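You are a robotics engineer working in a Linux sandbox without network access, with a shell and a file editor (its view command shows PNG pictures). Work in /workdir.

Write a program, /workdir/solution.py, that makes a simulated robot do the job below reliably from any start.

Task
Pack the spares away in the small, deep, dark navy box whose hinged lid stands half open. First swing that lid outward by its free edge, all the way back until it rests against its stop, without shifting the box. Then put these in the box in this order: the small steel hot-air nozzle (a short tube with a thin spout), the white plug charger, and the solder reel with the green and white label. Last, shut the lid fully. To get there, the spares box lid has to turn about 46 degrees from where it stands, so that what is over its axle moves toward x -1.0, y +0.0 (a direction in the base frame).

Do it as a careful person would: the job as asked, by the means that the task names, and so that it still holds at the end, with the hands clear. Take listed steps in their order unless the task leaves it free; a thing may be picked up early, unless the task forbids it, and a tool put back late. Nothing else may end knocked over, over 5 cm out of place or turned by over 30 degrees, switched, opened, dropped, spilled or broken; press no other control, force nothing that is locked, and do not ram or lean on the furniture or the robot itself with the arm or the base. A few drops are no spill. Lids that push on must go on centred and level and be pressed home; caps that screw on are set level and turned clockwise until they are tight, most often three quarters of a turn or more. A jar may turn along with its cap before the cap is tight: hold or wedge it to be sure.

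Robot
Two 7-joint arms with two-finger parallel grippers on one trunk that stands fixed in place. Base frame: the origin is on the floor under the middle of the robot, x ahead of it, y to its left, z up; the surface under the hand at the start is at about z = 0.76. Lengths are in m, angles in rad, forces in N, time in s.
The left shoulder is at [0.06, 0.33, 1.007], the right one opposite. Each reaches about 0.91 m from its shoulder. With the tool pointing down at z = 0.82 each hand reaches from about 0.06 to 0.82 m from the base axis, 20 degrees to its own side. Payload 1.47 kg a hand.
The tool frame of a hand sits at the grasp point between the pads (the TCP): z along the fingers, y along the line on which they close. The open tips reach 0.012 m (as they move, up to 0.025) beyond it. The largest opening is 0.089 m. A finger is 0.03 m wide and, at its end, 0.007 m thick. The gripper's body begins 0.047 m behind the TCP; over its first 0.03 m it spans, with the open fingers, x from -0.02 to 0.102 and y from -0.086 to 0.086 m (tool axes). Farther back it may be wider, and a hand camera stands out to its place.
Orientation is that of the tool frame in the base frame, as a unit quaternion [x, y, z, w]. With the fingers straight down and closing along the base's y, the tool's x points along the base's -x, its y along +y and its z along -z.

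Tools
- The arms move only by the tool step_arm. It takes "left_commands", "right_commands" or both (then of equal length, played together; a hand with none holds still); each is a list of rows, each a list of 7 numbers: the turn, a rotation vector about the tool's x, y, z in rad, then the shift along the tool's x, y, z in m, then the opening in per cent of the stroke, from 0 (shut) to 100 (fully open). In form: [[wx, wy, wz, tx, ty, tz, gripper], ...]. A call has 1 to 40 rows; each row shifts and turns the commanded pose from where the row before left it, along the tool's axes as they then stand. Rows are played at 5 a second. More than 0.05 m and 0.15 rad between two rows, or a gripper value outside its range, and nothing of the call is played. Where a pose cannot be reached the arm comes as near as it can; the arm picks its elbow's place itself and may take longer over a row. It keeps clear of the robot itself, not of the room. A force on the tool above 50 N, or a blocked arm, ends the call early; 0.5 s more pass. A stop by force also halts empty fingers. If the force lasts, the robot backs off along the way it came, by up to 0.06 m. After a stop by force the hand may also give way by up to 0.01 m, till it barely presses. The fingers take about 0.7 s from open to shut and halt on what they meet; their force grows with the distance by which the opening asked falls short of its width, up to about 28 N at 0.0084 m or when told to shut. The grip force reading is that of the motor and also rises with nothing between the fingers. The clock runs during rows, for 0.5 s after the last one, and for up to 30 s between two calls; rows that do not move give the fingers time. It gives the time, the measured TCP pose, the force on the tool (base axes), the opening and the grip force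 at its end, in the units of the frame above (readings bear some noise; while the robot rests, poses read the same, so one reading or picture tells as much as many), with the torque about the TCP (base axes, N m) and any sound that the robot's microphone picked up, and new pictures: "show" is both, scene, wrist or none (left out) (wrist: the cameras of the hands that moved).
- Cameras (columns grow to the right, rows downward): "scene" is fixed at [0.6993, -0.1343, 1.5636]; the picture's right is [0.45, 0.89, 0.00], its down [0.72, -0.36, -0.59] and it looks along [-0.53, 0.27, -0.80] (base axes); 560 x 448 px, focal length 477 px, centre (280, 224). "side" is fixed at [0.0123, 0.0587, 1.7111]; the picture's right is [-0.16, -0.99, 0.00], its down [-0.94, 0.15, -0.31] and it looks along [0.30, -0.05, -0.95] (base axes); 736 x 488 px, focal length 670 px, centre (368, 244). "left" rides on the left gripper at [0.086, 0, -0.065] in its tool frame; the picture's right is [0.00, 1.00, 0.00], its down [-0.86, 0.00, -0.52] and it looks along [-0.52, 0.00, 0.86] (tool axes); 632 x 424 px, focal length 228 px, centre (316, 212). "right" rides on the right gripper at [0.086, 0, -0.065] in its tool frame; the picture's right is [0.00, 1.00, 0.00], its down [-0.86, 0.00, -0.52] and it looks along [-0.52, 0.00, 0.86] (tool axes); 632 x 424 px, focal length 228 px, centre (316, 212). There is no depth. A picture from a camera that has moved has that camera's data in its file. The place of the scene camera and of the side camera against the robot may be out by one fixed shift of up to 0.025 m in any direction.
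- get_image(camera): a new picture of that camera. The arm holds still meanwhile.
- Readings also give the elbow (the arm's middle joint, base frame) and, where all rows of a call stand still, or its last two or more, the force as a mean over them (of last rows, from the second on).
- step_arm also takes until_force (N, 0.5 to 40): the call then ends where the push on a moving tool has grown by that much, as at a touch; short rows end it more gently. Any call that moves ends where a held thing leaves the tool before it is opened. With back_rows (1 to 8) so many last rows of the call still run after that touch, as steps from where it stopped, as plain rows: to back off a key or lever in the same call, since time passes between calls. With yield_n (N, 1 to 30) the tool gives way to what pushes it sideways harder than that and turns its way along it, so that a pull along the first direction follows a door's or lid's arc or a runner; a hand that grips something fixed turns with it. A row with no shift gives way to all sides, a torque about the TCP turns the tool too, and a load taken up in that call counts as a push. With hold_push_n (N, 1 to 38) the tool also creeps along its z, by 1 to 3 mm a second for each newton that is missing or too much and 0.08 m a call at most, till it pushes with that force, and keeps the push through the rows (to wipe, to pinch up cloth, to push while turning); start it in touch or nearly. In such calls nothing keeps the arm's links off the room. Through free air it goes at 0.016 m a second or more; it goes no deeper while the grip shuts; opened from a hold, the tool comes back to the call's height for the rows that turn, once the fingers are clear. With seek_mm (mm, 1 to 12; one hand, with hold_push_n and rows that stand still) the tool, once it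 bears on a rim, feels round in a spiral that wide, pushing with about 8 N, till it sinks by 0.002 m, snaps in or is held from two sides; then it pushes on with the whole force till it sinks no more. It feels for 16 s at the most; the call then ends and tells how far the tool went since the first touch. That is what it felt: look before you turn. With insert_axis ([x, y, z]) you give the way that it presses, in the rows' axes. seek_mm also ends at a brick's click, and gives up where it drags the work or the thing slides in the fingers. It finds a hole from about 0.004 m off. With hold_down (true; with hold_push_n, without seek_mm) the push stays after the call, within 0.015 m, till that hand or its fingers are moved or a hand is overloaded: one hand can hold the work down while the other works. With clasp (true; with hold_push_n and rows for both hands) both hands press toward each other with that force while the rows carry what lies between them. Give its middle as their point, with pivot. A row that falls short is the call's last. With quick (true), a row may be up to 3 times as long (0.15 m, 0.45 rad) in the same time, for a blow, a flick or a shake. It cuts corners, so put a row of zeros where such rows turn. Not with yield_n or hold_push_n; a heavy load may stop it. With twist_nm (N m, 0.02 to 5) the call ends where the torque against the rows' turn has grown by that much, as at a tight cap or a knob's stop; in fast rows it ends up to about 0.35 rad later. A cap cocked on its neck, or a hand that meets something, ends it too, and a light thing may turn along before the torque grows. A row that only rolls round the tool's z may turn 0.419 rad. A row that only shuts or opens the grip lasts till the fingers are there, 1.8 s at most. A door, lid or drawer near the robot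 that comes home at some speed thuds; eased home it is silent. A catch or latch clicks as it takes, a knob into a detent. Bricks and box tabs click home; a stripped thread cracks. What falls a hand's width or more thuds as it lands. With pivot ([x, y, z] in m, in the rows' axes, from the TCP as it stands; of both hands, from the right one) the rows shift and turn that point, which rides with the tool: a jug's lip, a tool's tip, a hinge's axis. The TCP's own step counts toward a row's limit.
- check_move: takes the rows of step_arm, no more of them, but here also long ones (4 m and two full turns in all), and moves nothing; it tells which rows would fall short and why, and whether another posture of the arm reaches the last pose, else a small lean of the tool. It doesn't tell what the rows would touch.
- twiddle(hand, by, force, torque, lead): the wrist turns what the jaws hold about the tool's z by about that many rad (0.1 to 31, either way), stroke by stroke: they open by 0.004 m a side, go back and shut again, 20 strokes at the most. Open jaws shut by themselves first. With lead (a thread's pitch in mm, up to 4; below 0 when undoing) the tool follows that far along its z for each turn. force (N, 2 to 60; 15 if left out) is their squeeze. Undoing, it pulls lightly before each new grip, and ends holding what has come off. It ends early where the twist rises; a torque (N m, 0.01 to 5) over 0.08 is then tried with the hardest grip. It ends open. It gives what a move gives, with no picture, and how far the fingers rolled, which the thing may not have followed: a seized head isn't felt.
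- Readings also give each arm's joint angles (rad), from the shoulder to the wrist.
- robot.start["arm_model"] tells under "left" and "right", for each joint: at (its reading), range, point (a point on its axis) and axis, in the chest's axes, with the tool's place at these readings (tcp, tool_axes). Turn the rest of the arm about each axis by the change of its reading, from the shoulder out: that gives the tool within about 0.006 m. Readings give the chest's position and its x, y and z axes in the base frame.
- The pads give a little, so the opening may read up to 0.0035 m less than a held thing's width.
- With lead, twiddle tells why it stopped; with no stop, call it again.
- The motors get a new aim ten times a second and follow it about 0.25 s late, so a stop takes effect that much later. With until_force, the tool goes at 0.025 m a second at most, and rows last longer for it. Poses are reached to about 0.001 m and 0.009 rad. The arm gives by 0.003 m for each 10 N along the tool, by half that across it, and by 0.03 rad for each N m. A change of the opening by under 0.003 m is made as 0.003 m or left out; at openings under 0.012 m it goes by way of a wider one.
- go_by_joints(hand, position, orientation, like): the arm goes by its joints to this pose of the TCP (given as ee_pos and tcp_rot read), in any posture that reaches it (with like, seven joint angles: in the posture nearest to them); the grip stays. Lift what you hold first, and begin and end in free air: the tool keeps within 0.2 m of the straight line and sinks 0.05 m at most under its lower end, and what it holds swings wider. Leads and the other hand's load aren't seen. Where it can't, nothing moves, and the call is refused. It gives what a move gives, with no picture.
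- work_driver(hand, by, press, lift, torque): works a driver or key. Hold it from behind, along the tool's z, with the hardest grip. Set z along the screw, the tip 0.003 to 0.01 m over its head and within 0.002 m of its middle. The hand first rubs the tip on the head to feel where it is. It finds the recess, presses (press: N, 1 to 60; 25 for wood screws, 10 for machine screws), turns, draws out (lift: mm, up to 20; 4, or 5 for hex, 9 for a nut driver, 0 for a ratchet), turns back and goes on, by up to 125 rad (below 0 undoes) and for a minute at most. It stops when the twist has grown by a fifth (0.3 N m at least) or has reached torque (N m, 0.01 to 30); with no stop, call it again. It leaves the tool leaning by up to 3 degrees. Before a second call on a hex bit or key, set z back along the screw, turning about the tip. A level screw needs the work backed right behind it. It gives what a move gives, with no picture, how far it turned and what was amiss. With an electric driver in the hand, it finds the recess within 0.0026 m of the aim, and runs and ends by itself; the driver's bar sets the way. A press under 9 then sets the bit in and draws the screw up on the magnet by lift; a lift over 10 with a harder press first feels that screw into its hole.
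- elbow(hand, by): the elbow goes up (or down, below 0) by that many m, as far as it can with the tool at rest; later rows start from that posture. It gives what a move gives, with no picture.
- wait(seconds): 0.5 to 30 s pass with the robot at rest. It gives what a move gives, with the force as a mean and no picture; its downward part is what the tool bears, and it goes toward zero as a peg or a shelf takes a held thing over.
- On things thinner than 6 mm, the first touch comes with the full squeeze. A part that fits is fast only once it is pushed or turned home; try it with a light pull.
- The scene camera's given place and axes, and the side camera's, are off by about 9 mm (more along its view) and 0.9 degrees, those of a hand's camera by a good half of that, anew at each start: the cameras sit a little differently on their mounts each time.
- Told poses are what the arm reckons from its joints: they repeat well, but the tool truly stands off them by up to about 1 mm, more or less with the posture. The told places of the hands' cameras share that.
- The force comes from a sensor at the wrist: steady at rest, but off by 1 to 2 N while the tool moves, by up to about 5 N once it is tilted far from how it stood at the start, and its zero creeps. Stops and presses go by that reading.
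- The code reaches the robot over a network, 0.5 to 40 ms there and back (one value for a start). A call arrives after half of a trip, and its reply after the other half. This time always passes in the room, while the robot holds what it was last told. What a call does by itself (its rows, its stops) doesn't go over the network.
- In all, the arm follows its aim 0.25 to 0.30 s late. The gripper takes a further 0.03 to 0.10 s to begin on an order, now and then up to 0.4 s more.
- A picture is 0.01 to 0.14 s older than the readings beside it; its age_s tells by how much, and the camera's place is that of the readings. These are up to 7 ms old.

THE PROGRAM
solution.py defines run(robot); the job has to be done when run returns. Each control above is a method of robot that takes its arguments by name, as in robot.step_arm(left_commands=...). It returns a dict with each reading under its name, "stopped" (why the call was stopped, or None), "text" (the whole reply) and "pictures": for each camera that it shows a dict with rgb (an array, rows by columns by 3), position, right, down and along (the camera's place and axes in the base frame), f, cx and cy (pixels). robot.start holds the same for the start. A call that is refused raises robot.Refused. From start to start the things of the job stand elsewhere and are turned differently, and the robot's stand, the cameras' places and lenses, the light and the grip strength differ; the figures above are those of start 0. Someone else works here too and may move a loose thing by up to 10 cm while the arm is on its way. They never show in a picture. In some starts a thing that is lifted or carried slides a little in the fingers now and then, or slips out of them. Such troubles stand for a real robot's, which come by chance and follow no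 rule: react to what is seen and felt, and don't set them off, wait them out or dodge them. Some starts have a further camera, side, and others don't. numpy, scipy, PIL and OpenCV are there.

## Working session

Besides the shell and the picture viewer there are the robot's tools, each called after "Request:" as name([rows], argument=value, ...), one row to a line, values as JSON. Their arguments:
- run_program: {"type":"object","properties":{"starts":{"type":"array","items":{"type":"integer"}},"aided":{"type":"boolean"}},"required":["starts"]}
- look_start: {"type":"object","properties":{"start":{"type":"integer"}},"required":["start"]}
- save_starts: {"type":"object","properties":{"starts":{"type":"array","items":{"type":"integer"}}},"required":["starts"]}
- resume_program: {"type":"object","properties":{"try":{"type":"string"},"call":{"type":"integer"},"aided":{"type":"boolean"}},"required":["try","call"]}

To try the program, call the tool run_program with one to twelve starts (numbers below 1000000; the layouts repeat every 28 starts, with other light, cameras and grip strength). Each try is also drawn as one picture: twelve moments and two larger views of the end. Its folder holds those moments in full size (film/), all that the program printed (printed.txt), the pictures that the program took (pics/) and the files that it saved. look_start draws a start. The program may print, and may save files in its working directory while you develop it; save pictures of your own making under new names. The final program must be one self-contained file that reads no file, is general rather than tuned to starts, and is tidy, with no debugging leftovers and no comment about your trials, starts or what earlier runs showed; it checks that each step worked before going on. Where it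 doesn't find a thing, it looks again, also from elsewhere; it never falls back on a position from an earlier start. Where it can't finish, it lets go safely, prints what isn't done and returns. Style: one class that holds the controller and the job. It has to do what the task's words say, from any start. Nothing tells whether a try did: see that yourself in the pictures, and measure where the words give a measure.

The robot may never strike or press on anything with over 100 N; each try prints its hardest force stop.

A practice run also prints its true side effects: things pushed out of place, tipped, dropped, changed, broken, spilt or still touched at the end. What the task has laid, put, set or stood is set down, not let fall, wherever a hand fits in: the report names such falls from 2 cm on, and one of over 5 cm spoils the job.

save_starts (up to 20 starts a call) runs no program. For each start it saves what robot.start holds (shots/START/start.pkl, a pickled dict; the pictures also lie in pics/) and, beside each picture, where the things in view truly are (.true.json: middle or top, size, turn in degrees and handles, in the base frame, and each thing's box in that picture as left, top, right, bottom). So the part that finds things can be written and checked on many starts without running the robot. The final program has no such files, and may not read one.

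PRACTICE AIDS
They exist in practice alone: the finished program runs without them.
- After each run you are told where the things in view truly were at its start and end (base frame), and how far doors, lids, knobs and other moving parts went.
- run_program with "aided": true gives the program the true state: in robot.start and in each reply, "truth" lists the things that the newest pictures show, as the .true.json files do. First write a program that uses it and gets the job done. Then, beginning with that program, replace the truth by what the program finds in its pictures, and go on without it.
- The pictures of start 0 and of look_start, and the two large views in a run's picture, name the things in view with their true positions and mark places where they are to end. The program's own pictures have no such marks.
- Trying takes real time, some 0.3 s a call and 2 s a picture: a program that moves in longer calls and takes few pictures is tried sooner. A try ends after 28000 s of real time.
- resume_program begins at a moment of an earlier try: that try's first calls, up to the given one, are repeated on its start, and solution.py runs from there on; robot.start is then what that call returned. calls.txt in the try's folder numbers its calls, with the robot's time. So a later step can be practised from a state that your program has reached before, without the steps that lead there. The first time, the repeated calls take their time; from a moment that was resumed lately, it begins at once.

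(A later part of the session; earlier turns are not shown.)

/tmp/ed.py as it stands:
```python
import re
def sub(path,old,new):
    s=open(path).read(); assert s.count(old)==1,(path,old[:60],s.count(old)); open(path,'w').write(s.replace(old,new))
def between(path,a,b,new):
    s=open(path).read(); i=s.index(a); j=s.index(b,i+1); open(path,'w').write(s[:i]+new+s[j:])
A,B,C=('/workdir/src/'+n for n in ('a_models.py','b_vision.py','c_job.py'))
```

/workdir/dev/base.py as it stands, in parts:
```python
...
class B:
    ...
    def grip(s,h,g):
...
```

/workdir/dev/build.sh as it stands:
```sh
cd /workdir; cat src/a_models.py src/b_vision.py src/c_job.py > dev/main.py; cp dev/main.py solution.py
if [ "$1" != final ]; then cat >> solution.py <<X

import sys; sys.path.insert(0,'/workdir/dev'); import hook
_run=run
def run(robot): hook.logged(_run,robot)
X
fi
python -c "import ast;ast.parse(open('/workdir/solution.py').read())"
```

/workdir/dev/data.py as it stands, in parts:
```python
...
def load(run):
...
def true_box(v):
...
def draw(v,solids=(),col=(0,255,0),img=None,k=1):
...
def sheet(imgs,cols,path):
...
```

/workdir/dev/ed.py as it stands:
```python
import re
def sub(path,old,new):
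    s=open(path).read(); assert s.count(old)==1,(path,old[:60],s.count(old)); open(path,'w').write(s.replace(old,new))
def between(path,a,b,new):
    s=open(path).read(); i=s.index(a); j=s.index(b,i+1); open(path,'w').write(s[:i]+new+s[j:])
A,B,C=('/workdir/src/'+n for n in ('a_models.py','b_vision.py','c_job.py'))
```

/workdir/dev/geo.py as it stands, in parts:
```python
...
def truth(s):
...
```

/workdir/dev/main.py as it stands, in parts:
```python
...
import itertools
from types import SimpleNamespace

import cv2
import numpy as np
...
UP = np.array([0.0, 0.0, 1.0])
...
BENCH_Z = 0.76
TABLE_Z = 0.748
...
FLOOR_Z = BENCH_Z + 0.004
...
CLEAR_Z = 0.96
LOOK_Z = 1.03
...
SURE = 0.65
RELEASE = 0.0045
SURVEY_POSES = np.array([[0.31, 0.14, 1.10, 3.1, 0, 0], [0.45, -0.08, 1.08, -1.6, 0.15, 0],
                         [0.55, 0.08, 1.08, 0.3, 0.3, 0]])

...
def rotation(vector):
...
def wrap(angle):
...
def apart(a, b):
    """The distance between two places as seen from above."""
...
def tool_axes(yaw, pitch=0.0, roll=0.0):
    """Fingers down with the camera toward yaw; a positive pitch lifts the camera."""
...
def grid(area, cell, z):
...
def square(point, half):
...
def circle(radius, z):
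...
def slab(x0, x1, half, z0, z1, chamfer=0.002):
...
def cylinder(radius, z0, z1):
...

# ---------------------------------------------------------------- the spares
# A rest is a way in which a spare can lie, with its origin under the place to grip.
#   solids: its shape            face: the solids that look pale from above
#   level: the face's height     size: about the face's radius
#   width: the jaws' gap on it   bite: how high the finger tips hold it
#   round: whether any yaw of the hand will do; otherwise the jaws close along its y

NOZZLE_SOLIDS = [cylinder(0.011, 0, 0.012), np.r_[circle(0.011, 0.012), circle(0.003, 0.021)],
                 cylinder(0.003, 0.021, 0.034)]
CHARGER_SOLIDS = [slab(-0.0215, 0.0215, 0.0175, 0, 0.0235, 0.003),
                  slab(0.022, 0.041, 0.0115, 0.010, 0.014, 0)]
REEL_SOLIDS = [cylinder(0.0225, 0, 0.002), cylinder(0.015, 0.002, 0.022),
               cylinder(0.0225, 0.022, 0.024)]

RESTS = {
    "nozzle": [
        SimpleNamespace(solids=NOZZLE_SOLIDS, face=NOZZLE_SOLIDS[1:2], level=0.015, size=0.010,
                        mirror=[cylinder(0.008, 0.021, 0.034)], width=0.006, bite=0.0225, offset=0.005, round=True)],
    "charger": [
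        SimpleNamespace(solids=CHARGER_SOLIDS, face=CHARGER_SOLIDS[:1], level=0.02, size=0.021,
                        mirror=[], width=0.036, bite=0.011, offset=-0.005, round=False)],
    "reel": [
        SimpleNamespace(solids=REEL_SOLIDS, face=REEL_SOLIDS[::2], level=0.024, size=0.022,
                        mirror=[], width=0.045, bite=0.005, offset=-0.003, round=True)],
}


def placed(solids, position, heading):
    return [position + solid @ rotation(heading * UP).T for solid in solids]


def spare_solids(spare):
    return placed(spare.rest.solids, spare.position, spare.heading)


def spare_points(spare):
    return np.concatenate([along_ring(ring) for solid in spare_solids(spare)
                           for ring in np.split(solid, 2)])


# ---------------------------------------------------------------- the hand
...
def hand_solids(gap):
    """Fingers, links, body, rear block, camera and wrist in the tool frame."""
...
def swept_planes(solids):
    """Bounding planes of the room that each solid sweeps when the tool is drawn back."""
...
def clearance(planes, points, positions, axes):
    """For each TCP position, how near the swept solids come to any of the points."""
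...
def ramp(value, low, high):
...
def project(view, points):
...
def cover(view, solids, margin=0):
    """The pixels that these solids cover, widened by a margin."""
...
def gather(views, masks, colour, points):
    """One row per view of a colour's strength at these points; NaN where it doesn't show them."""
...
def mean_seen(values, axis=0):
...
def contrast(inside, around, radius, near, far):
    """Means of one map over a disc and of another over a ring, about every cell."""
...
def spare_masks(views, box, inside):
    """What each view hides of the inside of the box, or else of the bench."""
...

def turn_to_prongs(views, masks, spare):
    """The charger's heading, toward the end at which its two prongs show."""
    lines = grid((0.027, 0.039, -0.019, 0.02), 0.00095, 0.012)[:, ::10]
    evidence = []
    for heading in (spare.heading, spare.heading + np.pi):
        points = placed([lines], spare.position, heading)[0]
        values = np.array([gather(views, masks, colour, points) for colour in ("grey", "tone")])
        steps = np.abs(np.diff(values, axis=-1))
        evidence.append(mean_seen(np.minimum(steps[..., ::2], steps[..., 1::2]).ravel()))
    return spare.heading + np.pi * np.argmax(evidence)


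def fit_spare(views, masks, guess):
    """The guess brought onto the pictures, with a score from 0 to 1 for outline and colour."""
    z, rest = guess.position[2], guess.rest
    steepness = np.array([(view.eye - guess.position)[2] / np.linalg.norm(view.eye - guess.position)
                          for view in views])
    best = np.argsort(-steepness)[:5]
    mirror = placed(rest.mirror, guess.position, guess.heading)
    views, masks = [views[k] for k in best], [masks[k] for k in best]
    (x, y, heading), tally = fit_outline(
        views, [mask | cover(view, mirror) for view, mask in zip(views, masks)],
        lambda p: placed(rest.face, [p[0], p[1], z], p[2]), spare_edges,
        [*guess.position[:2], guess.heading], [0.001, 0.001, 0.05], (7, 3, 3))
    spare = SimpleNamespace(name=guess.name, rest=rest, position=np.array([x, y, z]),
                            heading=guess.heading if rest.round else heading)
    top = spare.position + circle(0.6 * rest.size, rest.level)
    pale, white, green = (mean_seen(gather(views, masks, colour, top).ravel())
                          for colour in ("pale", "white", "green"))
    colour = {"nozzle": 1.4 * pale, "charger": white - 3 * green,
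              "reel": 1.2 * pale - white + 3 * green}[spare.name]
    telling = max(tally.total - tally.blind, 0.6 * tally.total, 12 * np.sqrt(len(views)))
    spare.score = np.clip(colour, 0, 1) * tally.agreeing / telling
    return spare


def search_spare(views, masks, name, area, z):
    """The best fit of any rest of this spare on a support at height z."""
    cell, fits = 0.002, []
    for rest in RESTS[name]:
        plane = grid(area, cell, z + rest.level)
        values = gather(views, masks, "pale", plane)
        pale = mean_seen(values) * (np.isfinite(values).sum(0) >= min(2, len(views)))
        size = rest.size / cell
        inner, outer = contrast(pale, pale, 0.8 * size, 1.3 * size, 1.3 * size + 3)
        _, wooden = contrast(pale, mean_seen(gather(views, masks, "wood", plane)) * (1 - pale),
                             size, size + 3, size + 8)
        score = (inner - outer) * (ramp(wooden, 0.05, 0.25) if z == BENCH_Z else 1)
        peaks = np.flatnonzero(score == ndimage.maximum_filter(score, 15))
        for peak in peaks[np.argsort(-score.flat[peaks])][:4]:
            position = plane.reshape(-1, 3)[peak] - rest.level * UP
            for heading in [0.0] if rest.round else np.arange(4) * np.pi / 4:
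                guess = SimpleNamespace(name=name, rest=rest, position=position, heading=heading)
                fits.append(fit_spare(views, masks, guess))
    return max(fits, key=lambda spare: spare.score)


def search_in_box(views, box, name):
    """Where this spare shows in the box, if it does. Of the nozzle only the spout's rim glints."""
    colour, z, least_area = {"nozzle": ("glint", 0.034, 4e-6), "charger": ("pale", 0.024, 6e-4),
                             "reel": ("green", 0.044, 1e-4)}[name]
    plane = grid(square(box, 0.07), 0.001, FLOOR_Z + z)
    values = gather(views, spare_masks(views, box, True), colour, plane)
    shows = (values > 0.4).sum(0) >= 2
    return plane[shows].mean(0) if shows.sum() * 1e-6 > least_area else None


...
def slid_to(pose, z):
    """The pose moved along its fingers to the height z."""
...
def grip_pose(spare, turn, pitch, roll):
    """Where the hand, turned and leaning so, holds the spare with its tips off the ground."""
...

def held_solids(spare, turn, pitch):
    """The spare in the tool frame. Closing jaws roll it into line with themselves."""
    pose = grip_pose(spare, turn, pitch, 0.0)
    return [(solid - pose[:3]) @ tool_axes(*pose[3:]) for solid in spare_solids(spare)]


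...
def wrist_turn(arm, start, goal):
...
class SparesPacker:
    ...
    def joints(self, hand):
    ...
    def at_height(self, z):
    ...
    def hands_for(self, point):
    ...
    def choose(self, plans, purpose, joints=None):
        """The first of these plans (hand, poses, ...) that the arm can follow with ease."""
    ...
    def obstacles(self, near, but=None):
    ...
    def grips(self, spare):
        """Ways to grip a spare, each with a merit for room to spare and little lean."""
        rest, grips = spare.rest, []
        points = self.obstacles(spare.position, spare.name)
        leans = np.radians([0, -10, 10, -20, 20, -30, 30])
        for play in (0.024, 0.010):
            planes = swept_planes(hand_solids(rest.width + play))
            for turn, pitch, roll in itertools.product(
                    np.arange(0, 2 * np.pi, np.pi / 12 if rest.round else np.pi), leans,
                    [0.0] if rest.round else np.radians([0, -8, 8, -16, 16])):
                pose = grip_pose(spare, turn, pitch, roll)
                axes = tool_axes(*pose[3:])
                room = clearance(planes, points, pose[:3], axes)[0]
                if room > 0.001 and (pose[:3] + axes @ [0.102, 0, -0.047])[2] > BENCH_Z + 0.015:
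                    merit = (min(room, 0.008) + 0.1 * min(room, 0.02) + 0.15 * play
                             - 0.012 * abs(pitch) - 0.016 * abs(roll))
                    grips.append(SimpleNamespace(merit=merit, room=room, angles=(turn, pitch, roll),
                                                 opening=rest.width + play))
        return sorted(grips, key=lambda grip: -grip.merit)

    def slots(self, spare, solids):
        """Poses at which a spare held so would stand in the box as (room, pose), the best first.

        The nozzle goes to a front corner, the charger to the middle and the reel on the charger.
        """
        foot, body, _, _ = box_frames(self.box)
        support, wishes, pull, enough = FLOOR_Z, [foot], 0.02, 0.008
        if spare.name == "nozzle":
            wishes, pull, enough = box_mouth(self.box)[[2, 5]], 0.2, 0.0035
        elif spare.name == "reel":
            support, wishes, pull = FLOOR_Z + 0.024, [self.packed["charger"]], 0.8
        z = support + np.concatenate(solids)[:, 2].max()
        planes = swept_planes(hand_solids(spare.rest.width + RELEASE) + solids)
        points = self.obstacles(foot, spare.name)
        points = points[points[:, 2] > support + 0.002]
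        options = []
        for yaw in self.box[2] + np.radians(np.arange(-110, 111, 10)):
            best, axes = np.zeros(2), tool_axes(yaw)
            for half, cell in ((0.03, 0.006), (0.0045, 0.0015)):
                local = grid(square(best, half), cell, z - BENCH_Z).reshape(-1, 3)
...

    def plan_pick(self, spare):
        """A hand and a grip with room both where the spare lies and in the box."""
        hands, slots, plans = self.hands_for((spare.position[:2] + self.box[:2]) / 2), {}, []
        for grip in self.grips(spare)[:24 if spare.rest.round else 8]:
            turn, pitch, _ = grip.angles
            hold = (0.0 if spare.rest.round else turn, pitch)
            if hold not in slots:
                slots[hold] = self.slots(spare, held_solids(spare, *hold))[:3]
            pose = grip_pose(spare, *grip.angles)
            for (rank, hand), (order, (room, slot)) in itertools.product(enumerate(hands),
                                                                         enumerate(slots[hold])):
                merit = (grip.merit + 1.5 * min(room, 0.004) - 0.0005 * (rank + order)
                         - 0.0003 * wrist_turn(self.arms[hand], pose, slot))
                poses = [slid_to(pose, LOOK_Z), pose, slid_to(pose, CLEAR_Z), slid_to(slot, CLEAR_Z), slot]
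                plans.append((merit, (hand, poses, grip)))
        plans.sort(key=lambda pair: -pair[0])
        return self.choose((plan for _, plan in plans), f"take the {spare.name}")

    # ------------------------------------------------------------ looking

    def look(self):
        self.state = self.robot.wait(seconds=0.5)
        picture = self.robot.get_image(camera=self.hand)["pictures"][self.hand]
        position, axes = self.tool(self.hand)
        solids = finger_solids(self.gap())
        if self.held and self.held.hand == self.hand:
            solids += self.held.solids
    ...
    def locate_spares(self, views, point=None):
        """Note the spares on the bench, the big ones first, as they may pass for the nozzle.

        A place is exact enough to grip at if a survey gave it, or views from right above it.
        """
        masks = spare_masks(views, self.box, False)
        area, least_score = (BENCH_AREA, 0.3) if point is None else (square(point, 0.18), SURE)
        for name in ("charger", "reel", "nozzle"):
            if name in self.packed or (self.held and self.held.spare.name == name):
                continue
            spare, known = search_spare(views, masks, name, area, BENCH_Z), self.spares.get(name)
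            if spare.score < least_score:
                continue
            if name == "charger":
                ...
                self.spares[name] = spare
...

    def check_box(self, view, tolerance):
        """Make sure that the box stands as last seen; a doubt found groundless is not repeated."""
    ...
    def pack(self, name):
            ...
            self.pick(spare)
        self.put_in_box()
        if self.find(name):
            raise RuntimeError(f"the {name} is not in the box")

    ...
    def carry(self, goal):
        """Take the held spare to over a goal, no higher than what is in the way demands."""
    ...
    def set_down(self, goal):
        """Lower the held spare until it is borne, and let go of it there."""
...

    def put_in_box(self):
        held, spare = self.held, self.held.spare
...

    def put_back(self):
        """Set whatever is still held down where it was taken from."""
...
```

```bash
cd /workdir; cat > dev/t_fallen.py <<'E'
from data import *
import glob
crops=[]
for d in sorted(glob.glob('/workdir/runs/016*')):
    V=load(d); seen=set()
    for k,v in enumerate(V):
        if not v.tag.endswith('run2/observe/look'): continue
        for n in M.RESTS:
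            t=v.truth.get(n)
            if t and t.get('tilt',0)>10 and M.apart(t['centre'],v.tcp)<.03:
                key=(n,tuple(t['centre']))
                p=M.project(v,np.array(t['centre'])); 
                c=cv2.getRectSubPix(v.rgb,(56,56),tuple(map(float,p))); c=cv2.resize(c,None,fx=3,fy=3,interpolation=cv2.INTER_CUBIC)
                cv2.putText(c,'%s %d'%(d.split('start')[1],v.n),(2,12),0,.4,(255,255,0)); crops.append(c)
                if key not in seen: print(d[-7:],v.n,n,{a:t[a] for a in t if a not in('name','box')})
                seen.add(key)
sheet(crops,6,'/workdir/dev/o.png')
E
cd dev; python t_fallen.py | cut -c1-200
```

```text
start13 54 nozzle {'centre': [0.571, 0.195, 0.772], 'size': [0.022, 0.022, 0.034], 'yaw': -101.0, 'tilt': 90, 'foot_top_z': [0.76, 0.784]}
start13 123 charger {'centre': [0.721, 0.228, 0.778], 'size': [0.062, 0.036, 0.024], 'yaw': 41.0, 'tilt': 90, 'foot_top_z': [0.76, 0.796]}
start13 170 reel {'centre': [0.643, -0.184, 0.784], 'size': [0.045, 0.045, 0.024], 'yaw': 112.0, 'tilt': 90, 'foot_top_z': [0.757, 0.811]}
start25 100 nozzle {'centre': [0.466, 0.155, 0.772], 'size': [0.022, 0.022, 0.034], 'yaw': -3.0, 'tilt': 90, 'foot_top_z': [0.757, 0.786]}
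start25 123 charger {'centre': [0.488, 0.153, 0.778], 'size': [0.062, 0.036, 0.024], 'yaw': -93.0, 'tilt': 90, 'foot_top_z': [0.76, 0.796]}
start25 196 reel {'centre': [0.553, -0.154, 0.772], 'size': [0.045, 0.045, 0.024], 'yaw': 128.0, 'tilt': 180, 'foot_top_z': [0.76, 0.784]}
_start6 185 charger {'centre': [0.472, 0.096, 0.778], 'size': [0.062, 0.036, 0.024], 'yaw': 164.0, 'tilt': 90, 'foot_top_z': [0.76, 0.796]}
_start6 208 reel {'centre': [0.264, -0.029, 0.784], 'size': [0.045, 0.045, 0.024], 'yaw': 78.0, 'tilt': 90, 'foot_top_z': [0.755, 0.813]}
_start7 200 charger {'centre': [0.495, 0.045, 0.772], 'size': [0.062, 0.036, 0.024], 'yaw': -170.0, 'tilt': 180, 'foot_top_z': [0.76, 0.784]}
```

View /workdir/dev/o.png

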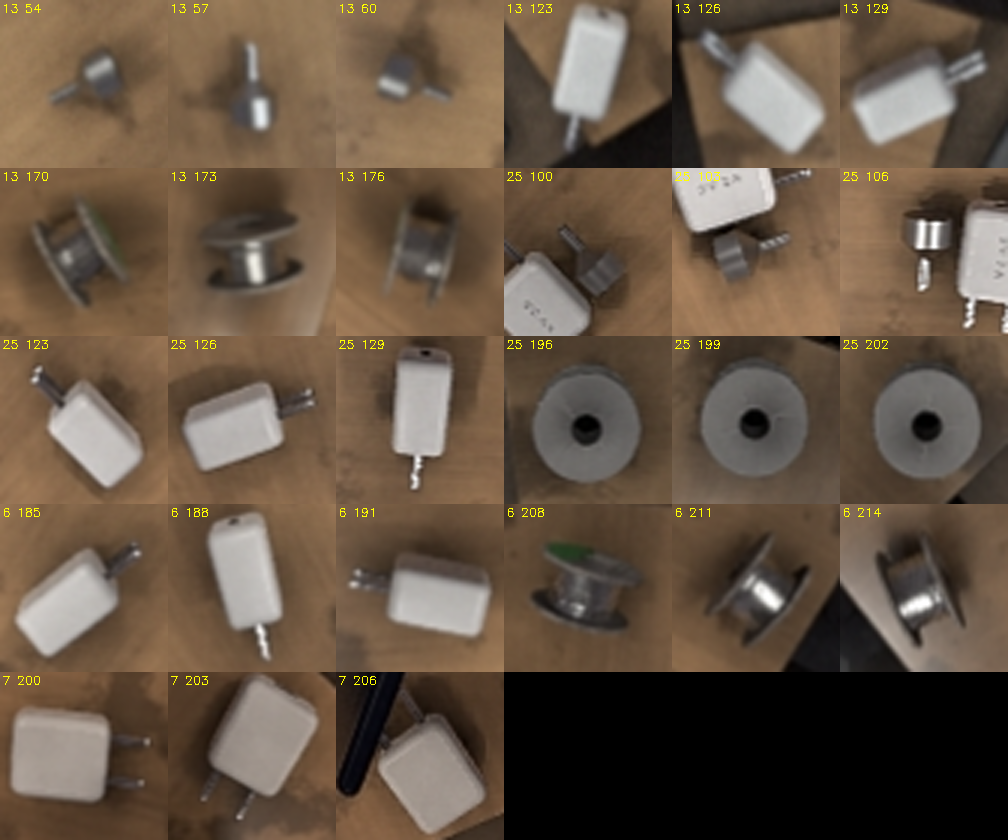

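```bash
cd /workdir; mkdir -p bak; cp -r src bak/src_015
cat > dev/e1.py <<'E'
from ed import *
between(A,'# ---------------------------------------------------------------- the spares','def placed(','''# ---------------------------------------------------------------- the spares

class Rest(NamedTuple):
    """A way in which a spare can lie, with its origin under the place to grip."""
    solids: list         # its shape
    face: list           # the solids that look pale from above, the main one first
    level: float         # the height of that face
    size: float          # about its radius
    period: float        # the turn after which it looks the same; 0 if round, else gripped along y
    width: float         # the jaws' gap on it
    bite: float          # how high the finger tips hold it
    offset: float = 0.0  # how far it sits toward the camera's side of the pads
    mirror: list = []    # room in which polished steel shows no edges of its own
    fallen: bool = False  # whether it has to be stood up first; its top then points along x


def tipped(solids, axis, shift):
    return [solid @ rotation(np.pi / 2 * np.array(axis)).T + shift for solid in solids]


NOZZLE = [cylinder(0.011, 0, 0.012), np.r_[circle(0.011, 0.012), circle(0.003, 0.021)],
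          cylinder(0.003, 0.021, 0.034)]
CHARGER = [slab(-0.0215, 0.0215, 0.0175, 0, 0.0235, 0.003),
           *(slab(0.022, 0.041, 0.002, 0.010, 0.014, 0) + [0, y, 0] for y in (-0.0095, 0.0095))]
REEL = [cylinder(0.015, 0.002, 0.022), cylinder(0.0225, 0, 0.002), cylinder(0.0225, 0.022, 0.024)]
LYING_NOZZLE = tipped(NOZZLE, [0, 1, 0], [0, 0, 0.0113])
EDGEWISE_CHARGER = tipped(CHARGER, [1, 0, 0], [0, 0.012, 0.0175])
EDGEWISE_REEL = tipped(REEL, [0, 1, 0], [-0.012, 0, 0.0225])

RESTS = {
    "nozzle": [Rest(NOZZLE, NOZZLE[1:2], 0.015, 0.010, 0, 0.006, 0.0225, 0.005,
                    mirror=[cylinder(0.008, 0.021, 0.034)]),
               Rest(LYING_NOZZLE, LYING_NOZZLE[::2], 0.016, 0.008, 2 * np.pi, 0.022, 0.004,
                    mirror=LYING_NOZZLE[1:2], fallen=True)],
    "charger": [Rest(CHARGER, CHARGER[:1], 0.02, 0.021, np.pi, 0.036, 0.011, -0.005),
                Rest(EDGEWISE_CHARGER, EDGEWISE_CHARGER[:1], 0.03, 0.016, np.pi, 0.024, 0.018)],
    "reel": [Rest(REEL, REEL[1:], 0.024, 0.022, 0, 0.045, 0.005, -0.003),
             Rest(EDGEWISE_REEL, EDGEWISE_REEL, 0.03, 0.016, np.pi, 0.045, 0.01, fallen=True)],
}


''')
sub(A,'from types import SimpleNamespace\n','from types import SimpleNamespace\nfrom typing import NamedTuple\n')
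sub(A,'RELEASE = 0.0045\n','RELEASE = 0.0045\nLEAN = np.radians(30)\n')
between(B,'def turn_to_prongs','def fit_spare','''def turn_to_prongs(views, masks, spare):
    """The charger's heading, toward the end at which its prongs show as ridges."""
    across = grid((-0.0045, 0.0075, -0.0095, 0.01), 0.00095, 0)[:, ::10]
    lines = np.array([prong.mean(0) + across for prong in spare.rest.solids[1:]])
    evidence = []
    for heading in (spare.heading, spare.heading + np.pi):
        points = placed([lines], spare.position, heading)[0]
        values = np.array([gather(views, masks, colour, points) for colour in ("grey", "tone")])
        evidence.append(mean_seen(np.abs(np.diff(values, axis=-1)).min(-1).ravel()))
    return spare.heading + np.pi * np.argmax(evidence)


def face_middle(rest, heading):
    return rotation(heading * UP) @ np.r_[rest.face[0].mean(0)[:2], rest.level]


''')
sub(B,'heading=guess.heading if rest.round else heading)','heading=heading if rest.period else guess.heading)')
sub(B,'top = spare.position + circle(0.6 * rest.size, rest.level)','top = spare.position + face_middle(rest, heading) + circle(0.6 * rest.size, 0)')
between(B,'def search_spare','def search_in_box','''def search_spare(views, masks, name, area, rest, z):
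    """The best fit of a spare that lies so on a support at height z."""
    cell, fits = 0.002, []
    plane, size = grid(area, cell, z + rest.level), rest.size / cell
    values = gather(views, masks, "pale", plane)
    pale = mean_seen(values) * (np.isfinite(values).sum(0) >= min(2, len(views)))
    inner, outer = contrast(pale, pale, 0.8 * size, 1.3 * size, 1.3 * size + 3)
    _, wooden = contrast(pale, mean_seen(gather(views, masks, "wood", plane)) * (1 - pale),
                         size, size + 3, size + 8)
    score = (inner - outer) * (ramp(wooden, 0.05, 0.25) if z == BENCH_Z else 1)
    peaks = np.flatnonzero(score == ndimage.maximum_filter(score, 15))
    for peak in peaks[np.argsort(-score.flat[peaks])][:4]:
        for heading in np.arange(0, max(rest.period, 0.1), np.pi / 4):
            position = plane.reshape(-1, 3)[peak] - face_middle(rest, heading)
            guess = SimpleNamespace(name=name, rest=rest, position=position, heading=heading)
            fits.append(fit_spare(views, masks, guess))
    return max(fits, key=lambda spare: spare.score)


''')
E
cd dev; python e1.py; grep -n "round\b\|\.round\|handled\|search_spare\|solids\[0\]" ../src/c_job.py
```

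```text
16:    """Where the hand, turned and leaning so, holds the spare with its tips off the ground."""
95:    """The way round to a goal that keeps the joints off their limits.
138:        self.handled = set()
311:                    np.arange(0, 2 * np.pi, np.pi / 12 if rest.round else np.pi), leans,
312:                    [0.0] if rest.round else np.radians([0, -8, 8, -16, 16])):
345:                middles = spots + axes @ solids[0].mean(0)
357:        for grip in self.grips(spare)[:24 if spare.rest.round else 8]:
359:            hold = (0.0 if spare.rest.round else turn, pitch)
440:            spare, known = search_spare(views, masks, name, area, BENCH_Z), self.spares.get(name)
463:                   search_spare([view], masks, spare.name, square(spare.position, 0.03), BENCH_Z),
493:        if name in self.handled:
501:        if name not in self.handled or not self.over_box(last.position):
599:        self.handled.add(spare.name)
636:        middle = slot[:3] + tool_axes(slot[3]) @ held.solids[0].mean(0)
```

```bash
cd /workdir; cat > dev/e2.py <<'E'
from ed import *
sub(C,'self.handled = set()','self.homes = {}')
sub(C,'''np.arange(0, 2 * np.pi, np.pi / 12 if rest.round else np.pi), leans,
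                    [0.0] if rest.round else np.radians([0, -8, 8, -16, 16])):''','''np.arange(0, 2 * np.pi, np.pi if rest.period else np.pi / 12), leans,
                    np.radians([0, -8, 8, -16, 16]) if rest.period else [0.0]):''')
sub(C,'''"""Ways to grip a spare, each with a merit for room to spare and little lean."""''','''"""Ways to grip a spare, with a merit for room and for leaning no more than needed."""''')
sub(C,'''                    merit = (min(room, 0.008) + 0.1 * min(room, 0.02) + 0.15 * play
                             - 0.012 * abs(pitch) - 0.016 * abs(roll))''','''                    merit = (min(room, 0.008) + 0.1 * min(room, 0.02) + 0.15 * play
                             - 0.012 * abs(pitch + righting(rest, turn)) - 0.016 * abs(roll))''')
sub(C,'''def held_solids(spare''','''def righting(rest, turn):
    """The pitch at which a fallen spare is set down, having been gripped at the opposite one."""
    return rest.fallen * LEAN * np.cos(turn)


def held_solids(spare''')
sub(C,'''            support, wishes, pull = FLOOR_Z + 0.024, [self.packed["charger"]], 0.8
''','''            support += self.spares["charger"].rest.solids[0][:, 2].max() + 0.0005
            wishes, pull = [self.packed["charger"]], 0.8
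''')
between(C,'    def plan_pick(self','    # ------------------------------------------------------------ looking','''    def clearings(self, spare, solids, turn):
        """The same for poses on the bench at which a fallen spare would tip onto its foot."""
        parts = hand_solids(spare.rest.width + RELEASE) + solids
        planes, options = swept_planes(parts), []
        for spot, yaw in itertools.product((self.homes[spare.name], spare.position),
                                           np.arange(8) * np.pi / 4):
            angles = yaw, righting(spare.rest, turn), 0.0
            axes = tool_axes(*angles)
            position = spot - np.r_[axes[:2] @ solids[0].mean(0), (np.concatenate(parts) @ axes[2]).min()]
            room = clearance(planes, self.obstacles(spot, spare.name), position, axes)[0]
            if room > 0.004:
                options.append((min(room, 0.015), np.r_[position, angles]))
        return sorted(options, key=lambda option: -option[0])

    def goals(self, spare, solids, turn):
        return self.clearings(spare, solids, turn) if spare.rest.fallen else self.slots(spare, solids)

    def plan_pick(self, spare):
        """A hand and a grip with room both where the spare lies and where it is to go."""
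        rest, goals, plans = spare.rest, {}, []
        hands = self.hands_for((spare.position[:2] + self.box[:2]) / 2)
        for grip in self.grips(spare)[:8 if rest.period else 24]:
            turn, pitch, _ = grip.angles
            hold = (turn if rest.period else 0.0, pitch)
            if hold not in goals:
                goals[hold] = self.goals(spare, held_solids(spare, *hold), turn)[:8 if rest.fallen else 3]
            pose = grip_pose(spare, *grip.angles)
            for (rank, hand), (order, (room, goal)) in itertools.product(enumerate(hands),
                                                                         enumerate(goals[hold])):
                merit = (grip.merit + 1.5 * min(room, 0.004) - 0.0005 * rank
                         - 0.0015 * order / len(goals[hold])
                         - 0.0003 * wrist_turn(self.arms[hand], pose, goal))
                poses = [slid_to(pose, LOOK_Z), pose, slid_to(pose, CLEAR_Z), slid_to(goal, CLEAR_Z), goal]
                plans.append((merit, (hand, poses, grip)))
        plans.sort(key=lambda pair: -pair[0])
        return self.choose((plan for _, plan in plans), f"take the {spare.name}")

''')
sub(C,'''            spare, known = search_spare(views, masks, name, area, BENCH_Z), self.spares.get(name)
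''','''            ways = [(RESTS[name][0], BENCH_Z)]
            if name in self.homes:
                ways = itertools.product(RESTS[name], (BENCH_Z, TABLE_Z))
            spare = max((search_spare(views, masks, name, area, *way) for way in ways),
                        key=lambda fit: fit.score)
            known = self.spares.get(name)
''')
sub(C,'''        """Note the spares on the bench, the big ones first, as they may pass for the nozzle.

''','''        """Note the spares on the bench, the big ones first, as they may pass for the nozzle.

        One that has been lifted may have fallen over, or onto the table around the bench.
''')
sub(C,'''search_spare([view], masks, spare.name, square(spare.position, 0.03), BENCH_Z),''','''search_spare([view], masks, spare.name, square(spare.position, 0.03),
                                spare.rest, spare.position[2]),''')
sub(C,'if name in self.handled:','if name in self.homes:')
sub(C,'if name not in self.handled or','if name not in self.homes or')
sub(C,'self.handled.add(spare.name)','self.homes.setdefault(spare.name, spare.position.copy())')
between(C,'    def put_in_box(self','    def put_back','''    def put_away(self):
        """Set the held spare in the box or, if it had fallen over, upright on the bench."""
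        held, spare = self.held, self.held.spare
        self.hand = held.hand
        plans = ((held.hand, [self.pose(), self.at_height(CLEAR_Z), slid_to(goal, CLEAR_Z), goal])
                 for _, goal in self.goals(spare, held.solids, held.turn))
        goal = self.choose(plans, f"put the {spare.name} away", self.joints(held.hand))[1][-1]
        self.carry(goal)
        self.check_box(self.look(), 0.004)
        self.set_down(goal)
        middle = goal[:3] + tool_axes(*goal[3:]) @ held.solids[0].mean(0)
        spare.position, spare.heading = np.r_[middle[:2], FLOOR_Z], goal[3] - held.turn

''')
sub(C,'        self.put_in_box()\n','        self.put_away()\n')
sub(C,'is not in the box")','is not in the box yet")')
E
cd dev; python e2.py; sed -i 's/put_in/put_away/g' rep.py data.py; sed -i 's/put_away_box/put_away/g' rep.py data.py; sh build.sh; cat > t_fall2.py <<'E'
from data import *
import glob,time,itertools
crops=[]
for p in sys.argv[1:]:
 for d in sorted(glob.glob('/workdir/runs/'+p+'*')):
    V=load(d)
    for k,v in enumerate(V[:-2]):
        if not all(w.tag.endswith('run2/observe/look') for w in V[k:k+3]): continue
        if k and V[k-1].tag.endswith('run2/observe/look'): continue
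        vs=V[k:k+3]; box=true_box(v); masks=M.spare_masks(vs,box,False)
        for n in ('charger','reel','nozzle'):
            t=v.truth.get(n); t0=time.time()
            fits=[M.search_spare(vs,masks,n,M.square(v.tcp,.18),r,z) for r,z in itertools.product(M.RESTS[n],(M.BENCH_Z,M.TABLE_Z))]
            b=max(fits,key=lambda f:f.score)
            if n=='charger': b.heading=M.turn_to_prongs(vs,masks,b)
            if b.score>.65: masks=[m|M.cover(w,M.spare_solids(b),3) for w,m in zip(vs,masks)]
            if M.apart(t['centre'],v.tcp)<.03:
                S=np.concatenate(M.spare_solids(b)); loc=np.concatenate(b.rest.solids); c=b.position+M.rotation(b.heading*M.UP)@((loc.min(0)+loc.max(0))/2)
                print(d[-7:],v.n,n[0],'t%d z%.3f'%(t.get('tilt',0),t['foot_top_z'][0]),' '.join('%.2f'%f.score for f in fits),'->',fits.index(b),'err%.1f'%(1e3*M.apart(c,t['centre'])),'%.1fs'%(time.time()-t0))
                if t.get('tilt',0)>10:
                    w=vs[1]; im=draw(w,M.spare_solids(b),k=3); q=M.project(w,np.array(t['centre']))*3
                    crops.append(cv2.getRectSubPix(im,(168,168),tuple(map(float,q))))
if crops: sheet(crops,6,'/workdir/dev/o.png')
E
python t_fall2.py 016
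```

```text
start13 54 n t90 z0.760 0.74 0.74 0.59 0.42 -> 0 err9.9 2.5s
start13 77 c t0 z0.760 0.96 0.54 0.58 0.58 -> 0 err1.2 1.4s
start13 100 c t0 z0.760 0.99 0.54 0.55 0.80 -> 0 err1.0 1.2sTraceback (most recent call last):
  File "/workdir/dev/t_fall2.py", line 19, in <module>
    print(d[-7:],v.n,n[0],'t%d z%.3f'%(t.get('tilt',0),t['foot_top_z'][0]),' '.join('%.2f'%f.score for f in fits),'->',fits.index(b),'err%.1f'%(1e3*M.apart(c,t['centre'])),'%.1fs'%(time.time()-t0))
                                                                                                                       ~~~~~~~~~~^^^
ValueError: The truth value of an array with more than one element is ambiguous. Use a.any() or a.all()
```

View /workdir/dev/o.png

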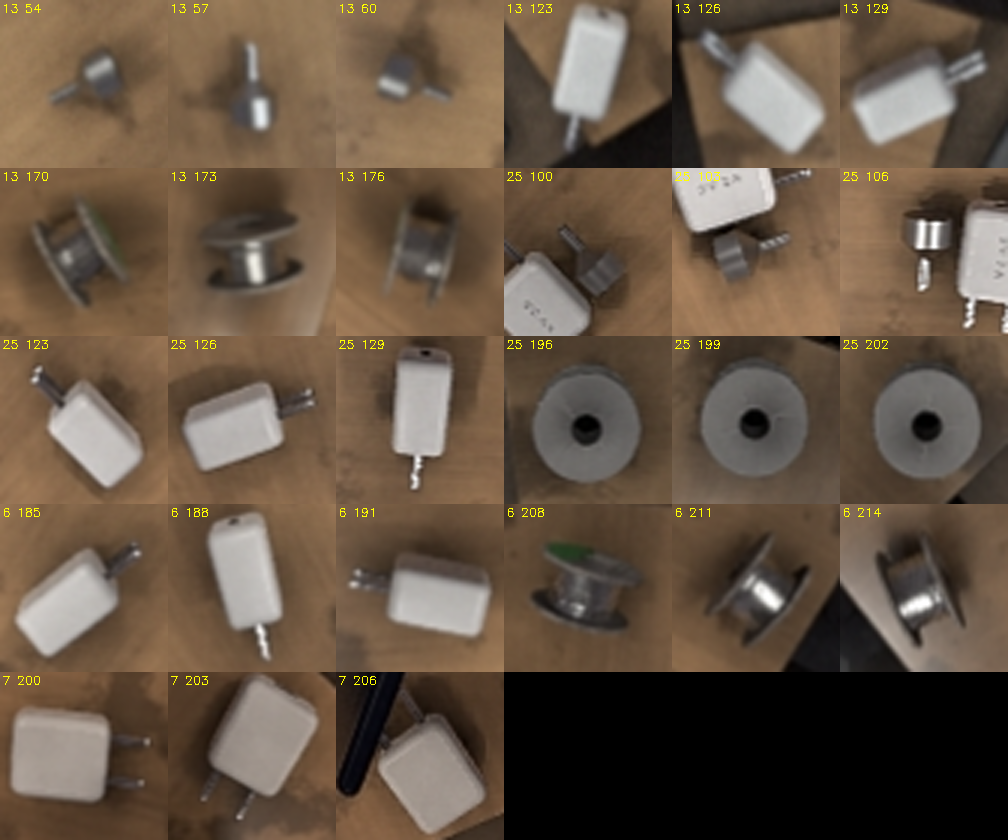

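```bash
cd /workdir/dev; sed -i 's/fits.index(b)/int(np.argmax([f.score for f in fits]))/' t_fall2.py; python t_fall2.py 016
```

```text
start13 54 n t90 z0.760 0.74 0.74 0.59 0.42 -> 0 err9.9 2.0s
start13 77 c t0 z0.760 0.96 0.54 0.58 0.58 -> 0 err1.2 1.1s
start13 100 c t0 z0.760 0.99 0.54 0.55 0.80 -> 0 err1.0 1.0s
start13 123 c t90 z0.760 0.27 0.22 0.87 0.44 -> 2 err0.7 1.1s
start13 147 r t0 z0.760 0.99 0.48 0.35 0.36 -> 0 err0.4 1.5s
start13 170 r t90 z0.757 0.11 0.12 0.44 0.39 -> 2 err2.0 1.4s
start25 54 n t0 z0.760 0.94 0.82 0.51 0.52 -> 0 err0.6 2.0s
start25 77 n t0 z0.760 1.00 0.78 0.49 0.56 -> 0 err1.4 1.9s
start25 100 n t90 z0.757 0.62 0.55 0.64 0.46 -> 2 err2.7 2.0s
start25 123 c t90 z0.760 0.30 0.32 0.84 0.45 -> 2 err1.6 1.2s
start25 173 r t0 z0.760 1.00 0.48 0.27 0.40 -> 0 err1.9 1.5s
start25 196 r t180 z0.760 1.00 0.56 0.33 0.32 -> 0 err1.4 1.6s
_start6 54 n t0 z0.760 0.94 0.62 0.31 0.36 -> 0 err0.7 2.1s
_start6 77 n t0 z0.760 0.97 0.70 0.32 0.56 -> 0 err0.6 2.0s
_start6 162 c t0 z0.760 0.77 0.47 0.55 0.49 -> 0 err1.6 1.2s
_start6 185 c t90 z0.760 0.23 0.22 0.74 0.53 -> 2 err1.5 1.2s
_start6 208 r t90 z0.755 0.11 0.17 0.26 0.26 -> 2 err5.4 1.5s
_start7 131 c t0 z0.760 0.91 0.58 0.70 0.74 -> 0 err0.4 1.1s
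_start7 154 c t0 z0.760 0.90 0.65 0.57 0.79 -> 0 err1.1 1.1s
_start7 177 c t0 z0.760 0.90 0.64 0.67 0.79 -> 0 err1.2 1.1s
_start7 200 c t180 z0.760 0.90 0.58 0.51 0.80 -> 0 err0.5 1.1s
_start7 225 r t0 z0.760 0.95 0.61 0.36 0.35 -> 0 err0.8 1.5s
_start7 248 r t0 z0.760 0.97 0.62 0.34 0.39 -> 0 err0.4 1.5s
```

View /workdir/dev/o.png

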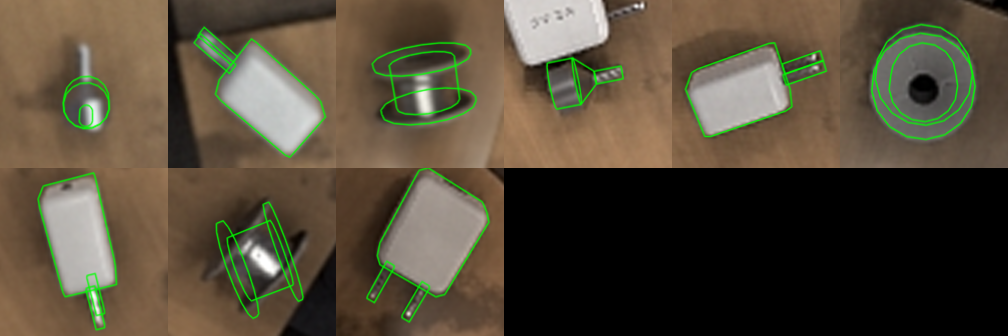

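```bash
cd /workdir/dev; cat > t_fall3.py <<'E'
from data import *
rows=[]
for d,n,ns in (('016_start13','nozzle',(54,57,60)),('016_start25','nozzle',(100,103,106)),('016_start13','reel',(170,173,176)),('016_start6','reel',(208,211,214))):
    V=[v for v in load(d) if v.n in ns]
    for v in V:
        p=tuple(map(float,M.project(v,np.array(v.truth[n]['centre']))))
        def c(im):
            if im.ndim==2: im=np.dstack([np.clip(im*255,0,255).astype(np.uint8)]*3)
            return cv2.resize(cv2.getRectSubPix(im,(48,48),p),None,fx=2.5,fy=2.5,interpolation=cv2.INTER_CUBIC)
        rows+=[c(v.rgb),c(v.pale),c(v.grey/0.7)]
sheet(rows,9,'o.png')
E
python t_fall3.py
```

```text
(no output)
```

View /workdir/dev/o.png

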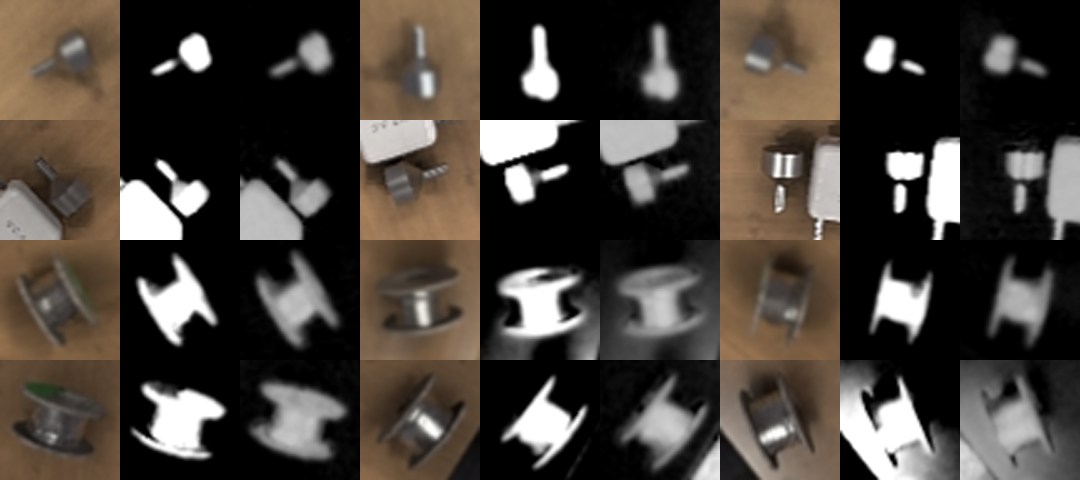

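```bash
cd /workdir/dev; cat > t_fall4.py <<'E'
from data import *
import glob,time,itertools
G=[]
for p in ('016',):
 for d in sorted(glob.glob('/workdir/runs/'+p+'*')):
    V=load(d)
    for k,v in enumerate(V[:-2]):
        if not all(w.tag.endswith('run2/observe/look') for w in V[k:k+3]): continue
        if k and V[k-1].tag.endswith('run2/observe/look'): continue
        for n in ('nozzle','reel'):
            t=v.truth[n]
            if M.apart(t['centre'],v.tcp)<.03 and t.get('tilt')==90: G.append((d[-7:],n,V[k:k+3],t))
def best(vs,n,rest,t):
    masks=M.spare_masks(vs,true_box(vs[0]),False); F=[]
    loc=np.concatenate(rest.solids); mid=(loc.min(0)+loc.max(0))/2
    for h in np.arange(0,rest.period,np.pi/12):
        pos=np.r_[t['centre'][:2],.76]-M.rotation(h*M.UP)@[mid[0],0,0]
        F.append(M.fit_spare(vs,masks,M.SimpleNamespace(name=n,rest=rest,position=pos,heading=h)))
    b=max(F,key=lambda f:f.score); c=b.position+M.rotation(b.heading*M.UP)@mid
    return '%.2f/%d/%.1f/%d'%(b.score,sum(abs(M.wrap(f.heading-b.heading))<.1 for f in F),1e3*M.apart(c,t['centre']),np.degrees(b.heading))
cy=M.cylinder
for r,up,x0,x1,rs in ((.011,0,0,.012,.003),(.009,.002,0,.013,.003),(.008,.002,0,.013,.0025),(.008,.003,0,.014,.0025),(.007,.003,0,.013,.002)):
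    face=M.tipped([cy(r,x0,x1)-[up,0,0],cy(rs,.021,.034)],[0,1,0],[0,0,.0113])
    rest=M.RESTS['nozzle'][1]._replace(face=face,mirror=M.tipped([cy(.006,x1+.002,.019)],[0,1,0],[0,0,.0113]))
    print('n',r,up,x1,rs,[best(vs,n,rest,t) for d,n,vs,t in G if n=='nozzle'])
for r,up,R,th in ((.015,0,.0225,.002),(.012,.002,.0225,.002),(.010,.003,.0225,.002),(.012,.002,.021,.003),(.010,.003,.020,.003),(.010,0,.021,.002)):
    face=M.tipped([cy(r,.002,.022)-[up,0,0],cy(R,0,th),cy(R,.024-th,.024)],[0,1,0],[-.012,0,.0225])
    rest=M.RESTS['reel'][1]._replace(face=face)
    print('r',r,up,R,th,[best(vs,n,rest,t) for d,n,vs,t in G if n=='reel'])
E
python t_fall4.py
```

```text
n 0.011 0 0.012 0.003 ['0.57/8/1.3/351', '0.65/1/14.8/344']
n 0.009 0.002 0.013 0.003 ['0.67/7/0.9/-12', '0.74/6/1.5/262']
n 0.008 0.002 0.013 0.0025 ['0.75/7/0.8/-12', '0.77/6/1.8/262']
n 0.008 0.003 0.014 0.0025 ['0.76/7/0.9/347', '0.77/5/1.6/263']
n 0.007 0.003 0.013 0.002 ['0.78/7/0.8/-12', '0.82/5/2.6/259']
r 0.015 0 0.0225 0.002 ['0.46/5/1.3/22', '0.34/2/1.9/169']
r 0.012 0.002 0.0225 0.002 ['0.52/1/1.3/202', '0.44/2/0.7/-9']
r 0.01 0.003 0.0225 0.002 ['0.63/5/0.5/23', '0.40/2/1.4/169']
r 0.012 0.002 0.021 0.003 ['0.57/5/0.5/23', '0.52/2/0.6/168']
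r 0.01 0.003 0.02 0.003 ['0.62/5/0.7/23', '0.36/2/1.3/-13']
r 0.01 0 0.021 0.002 ['0.64/5/0.7/23', '0.34/2/2.3/-9']
```

```bash
cd /workdir/dev; cat > e3.py <<'E'
from ed import *
between(A,'LYING_NOZZLE = tipped','def placed(','''LYING_NOZZLE = tipped(NOZZLE + [cylinder(0.008, 0, 0.013) - [0.0025, 0, 0]], [0, 1, 0], [0, 0, 0.0113])
EDGEWISE_CHARGER = tipped(CHARGER, [1, 0, 0], [0, 0.012, 0.0175])
EDGEWISE_REEL = tipped([cylinder(0.011, 0.002, 0.022) - [0.002, 0, 0], cylinder(0.0215, 0, 0.003),
                        cylinder(0.0215, 0.021, 0.024)], [0, 1, 0], [-0.012, 0, 0.0225])

RESTS = {
    "nozzle": [Rest(NOZZLE, NOZZLE[1:2], 0.015, 0.010, 0, 0.006, 0.0225, 0.005,
                    mirror=[cylinder(0.008, 0.021, 0.034)]),
               Rest(LYING_NOZZLE[:3], LYING_NOZZLE[:1:-1], 0.016, 0.008, 2 * np.pi, 0.022, 0.004,
                    mirror=tipped([cylinder(0.006, 0.015, 0.019)], [0, 1, 0], [0, 0, 0.0113]), fallen=True)],
    "charger": [Rest(CHARGER, CHARGER[:1], 0.02, 0.021, np.pi, 0.036, 0.011, -0.005),
                Rest(EDGEWISE_CHARGER, EDGEWISE_CHARGER[:1], 0.03, 0.016, np.pi, 0.024, 0.018)],
    "reel": [Rest(REEL, REEL[1:], 0.024, 0.022, 0, 0.045, 0.005, -0.003),
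             Rest(EDGEWISE_REEL, EDGEWISE_REEL, 0.03, 0.016, np.pi, 0.045, 0.01, fallen=True)],
}


''')
sub(B,'np.arange(0, max(rest.period, 0.1), np.pi / 4)','np.arange(0, max(rest.period, 0.1), np.pi / 8)')
sub(B,'def search_spare(','''def overlap(views, masks, spare):
    """How well the spare's face covers what is pale at its place, from 0 to 1."""
    face, shares = placed(spare.rest.face, spare.position, spare.heading), []
    for view, mask in zip(views, masks):
        near = cover(view, face, 12) > mask
        pale, model = view.pale[near], cover(view, face)[near]
        shares.append((pale * model).sum() / (np.maximum(pale, model).sum() + 10))
    return np.median(shares)


def search_spare(''')
E
python e3.py; sh build.sh; sed -i "s|' '.join('%.2f'%f.score for f in fits)|' '.join('%.2f/%.2f'%(f.score,M.overlap(vs,masks0,f)) for f in fits)|; s|t=v.truth.get(n); t0=time.time()|t=v.truth.get(n); t0=time.time(); masks0=masks|" t_fall2.py; python t_fall2.py 016 | cut -c6-
```

```text
13 54 n t90 z0.760 0.74/0.54 0.74/0.47 0.72/0.64 0.48/0.51 -> 0 err9.9 4.5s
13 77 c t0 z0.760 0.97/0.86 0.54/0.75 0.58/0.73 0.58/0.67 -> 0 err1.2 2.9s
13 100 c t0 z0.760 0.99/0.85 0.54/0.76 0.55/0.68 0.80/0.62 -> 0 err1.0 2.3s
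13 123 c t90 z0.760 0.32/0.58 0.22/0.55 0.88/0.70 0.45/0.57 -> 2 err0.6 2.2s
13 147 r t0 z0.760 0.99/0.86 0.48/0.72 0.37/0.44 0.37/0.44 -> 0 err0.4 2.8s
13 170 r t90 z0.757 0.11/0.43 0.12/0.35 0.60/0.67 0.39/0.48 -> 2 err0.4 2.8s
25 54 n t0 z0.760 0.94/0.71 0.82/0.66 0.62/0.50 0.52/0.48 -> 0 err0.6 3.7s
25 77 n t0 z0.760 1.00/0.74 0.78/0.66 0.61/0.51 0.62/0.54 -> 0 err1.4 4.4s
25 100 n t90 z0.757 0.62/0.55 0.55/0.49 0.69/0.69 0.50/0.45 -> 2 err1.1 4.0s
25 123 c t90 z0.760 0.30/0.59 0.32/0.68 0.84/0.83 0.52/0.74 -> 2 err1.6 2.3s
25 173 r t0 z0.760 1.00/0.75 0.48/0.66 0.32/0.37 0.33/0.35 -> 0 err1.9 2.8s
25 196 r t180 z0.760 1.00/0.80 0.56/0.72 0.27/0.40 0.28/0.34 -> 0 err1.4 2.8s
t6 54 n t0 z0.760 0.94/0.72 0.62/0.65 0.44/0.51 0.41/0.47 -> 0 err0.7 3.7s
t6 77 n t0 z0.760 0.97/0.68 0.70/0.62 0.47/0.44 0.43/0.47 -> 0 err0.6 3.5s
t6 162 c t0 z0.760 0.79/0.84 0.50/0.67 0.63/0.66 0.49/0.60 -> 0 err1.6 2.2s
t6 185 c t90 z0.760 0.23/0.65 0.24/0.59 0.74/0.83 0.54/0.66 -> 2 err1.5 2.2s
t6 208 r t90 z0.755 0.11/0.41 0.17/0.33 0.51/0.58 0.27/0.31 -> 2 err0.8 2.6s
t7 131 c t0 z0.760 0.92/0.85 0.58/0.72 0.70/0.66 0.77/0.65 -> 0 err0.7 2.1s
t7 154 c t0 z0.760 0.91/0.81 0.65/0.68 0.57/0.70 0.79/0.63 -> 0 err1.1 2.0s
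t7 177 c t0 z0.760 0.93/0.86 0.64/0.73 0.67/0.65 0.79/0.63 -> 0 err1.2 2.1s
t7 200 c t180 z0.760 0.95/0.85 0.59/0.71 0.55/0.65 0.80/0.65 -> 0 err0.5 2.0s
t7 225 r t0 z0.760 0.95/0.86 0.61/0.73 0.34/0.41 0.35/0.38 -> 0 err0.8 2.6s
t7 248 r t0 z0.760 0.97/0.86 0.62/0.74 0.31/0.38 0.36/0.40 -> 0 err0.4 2.6s
```

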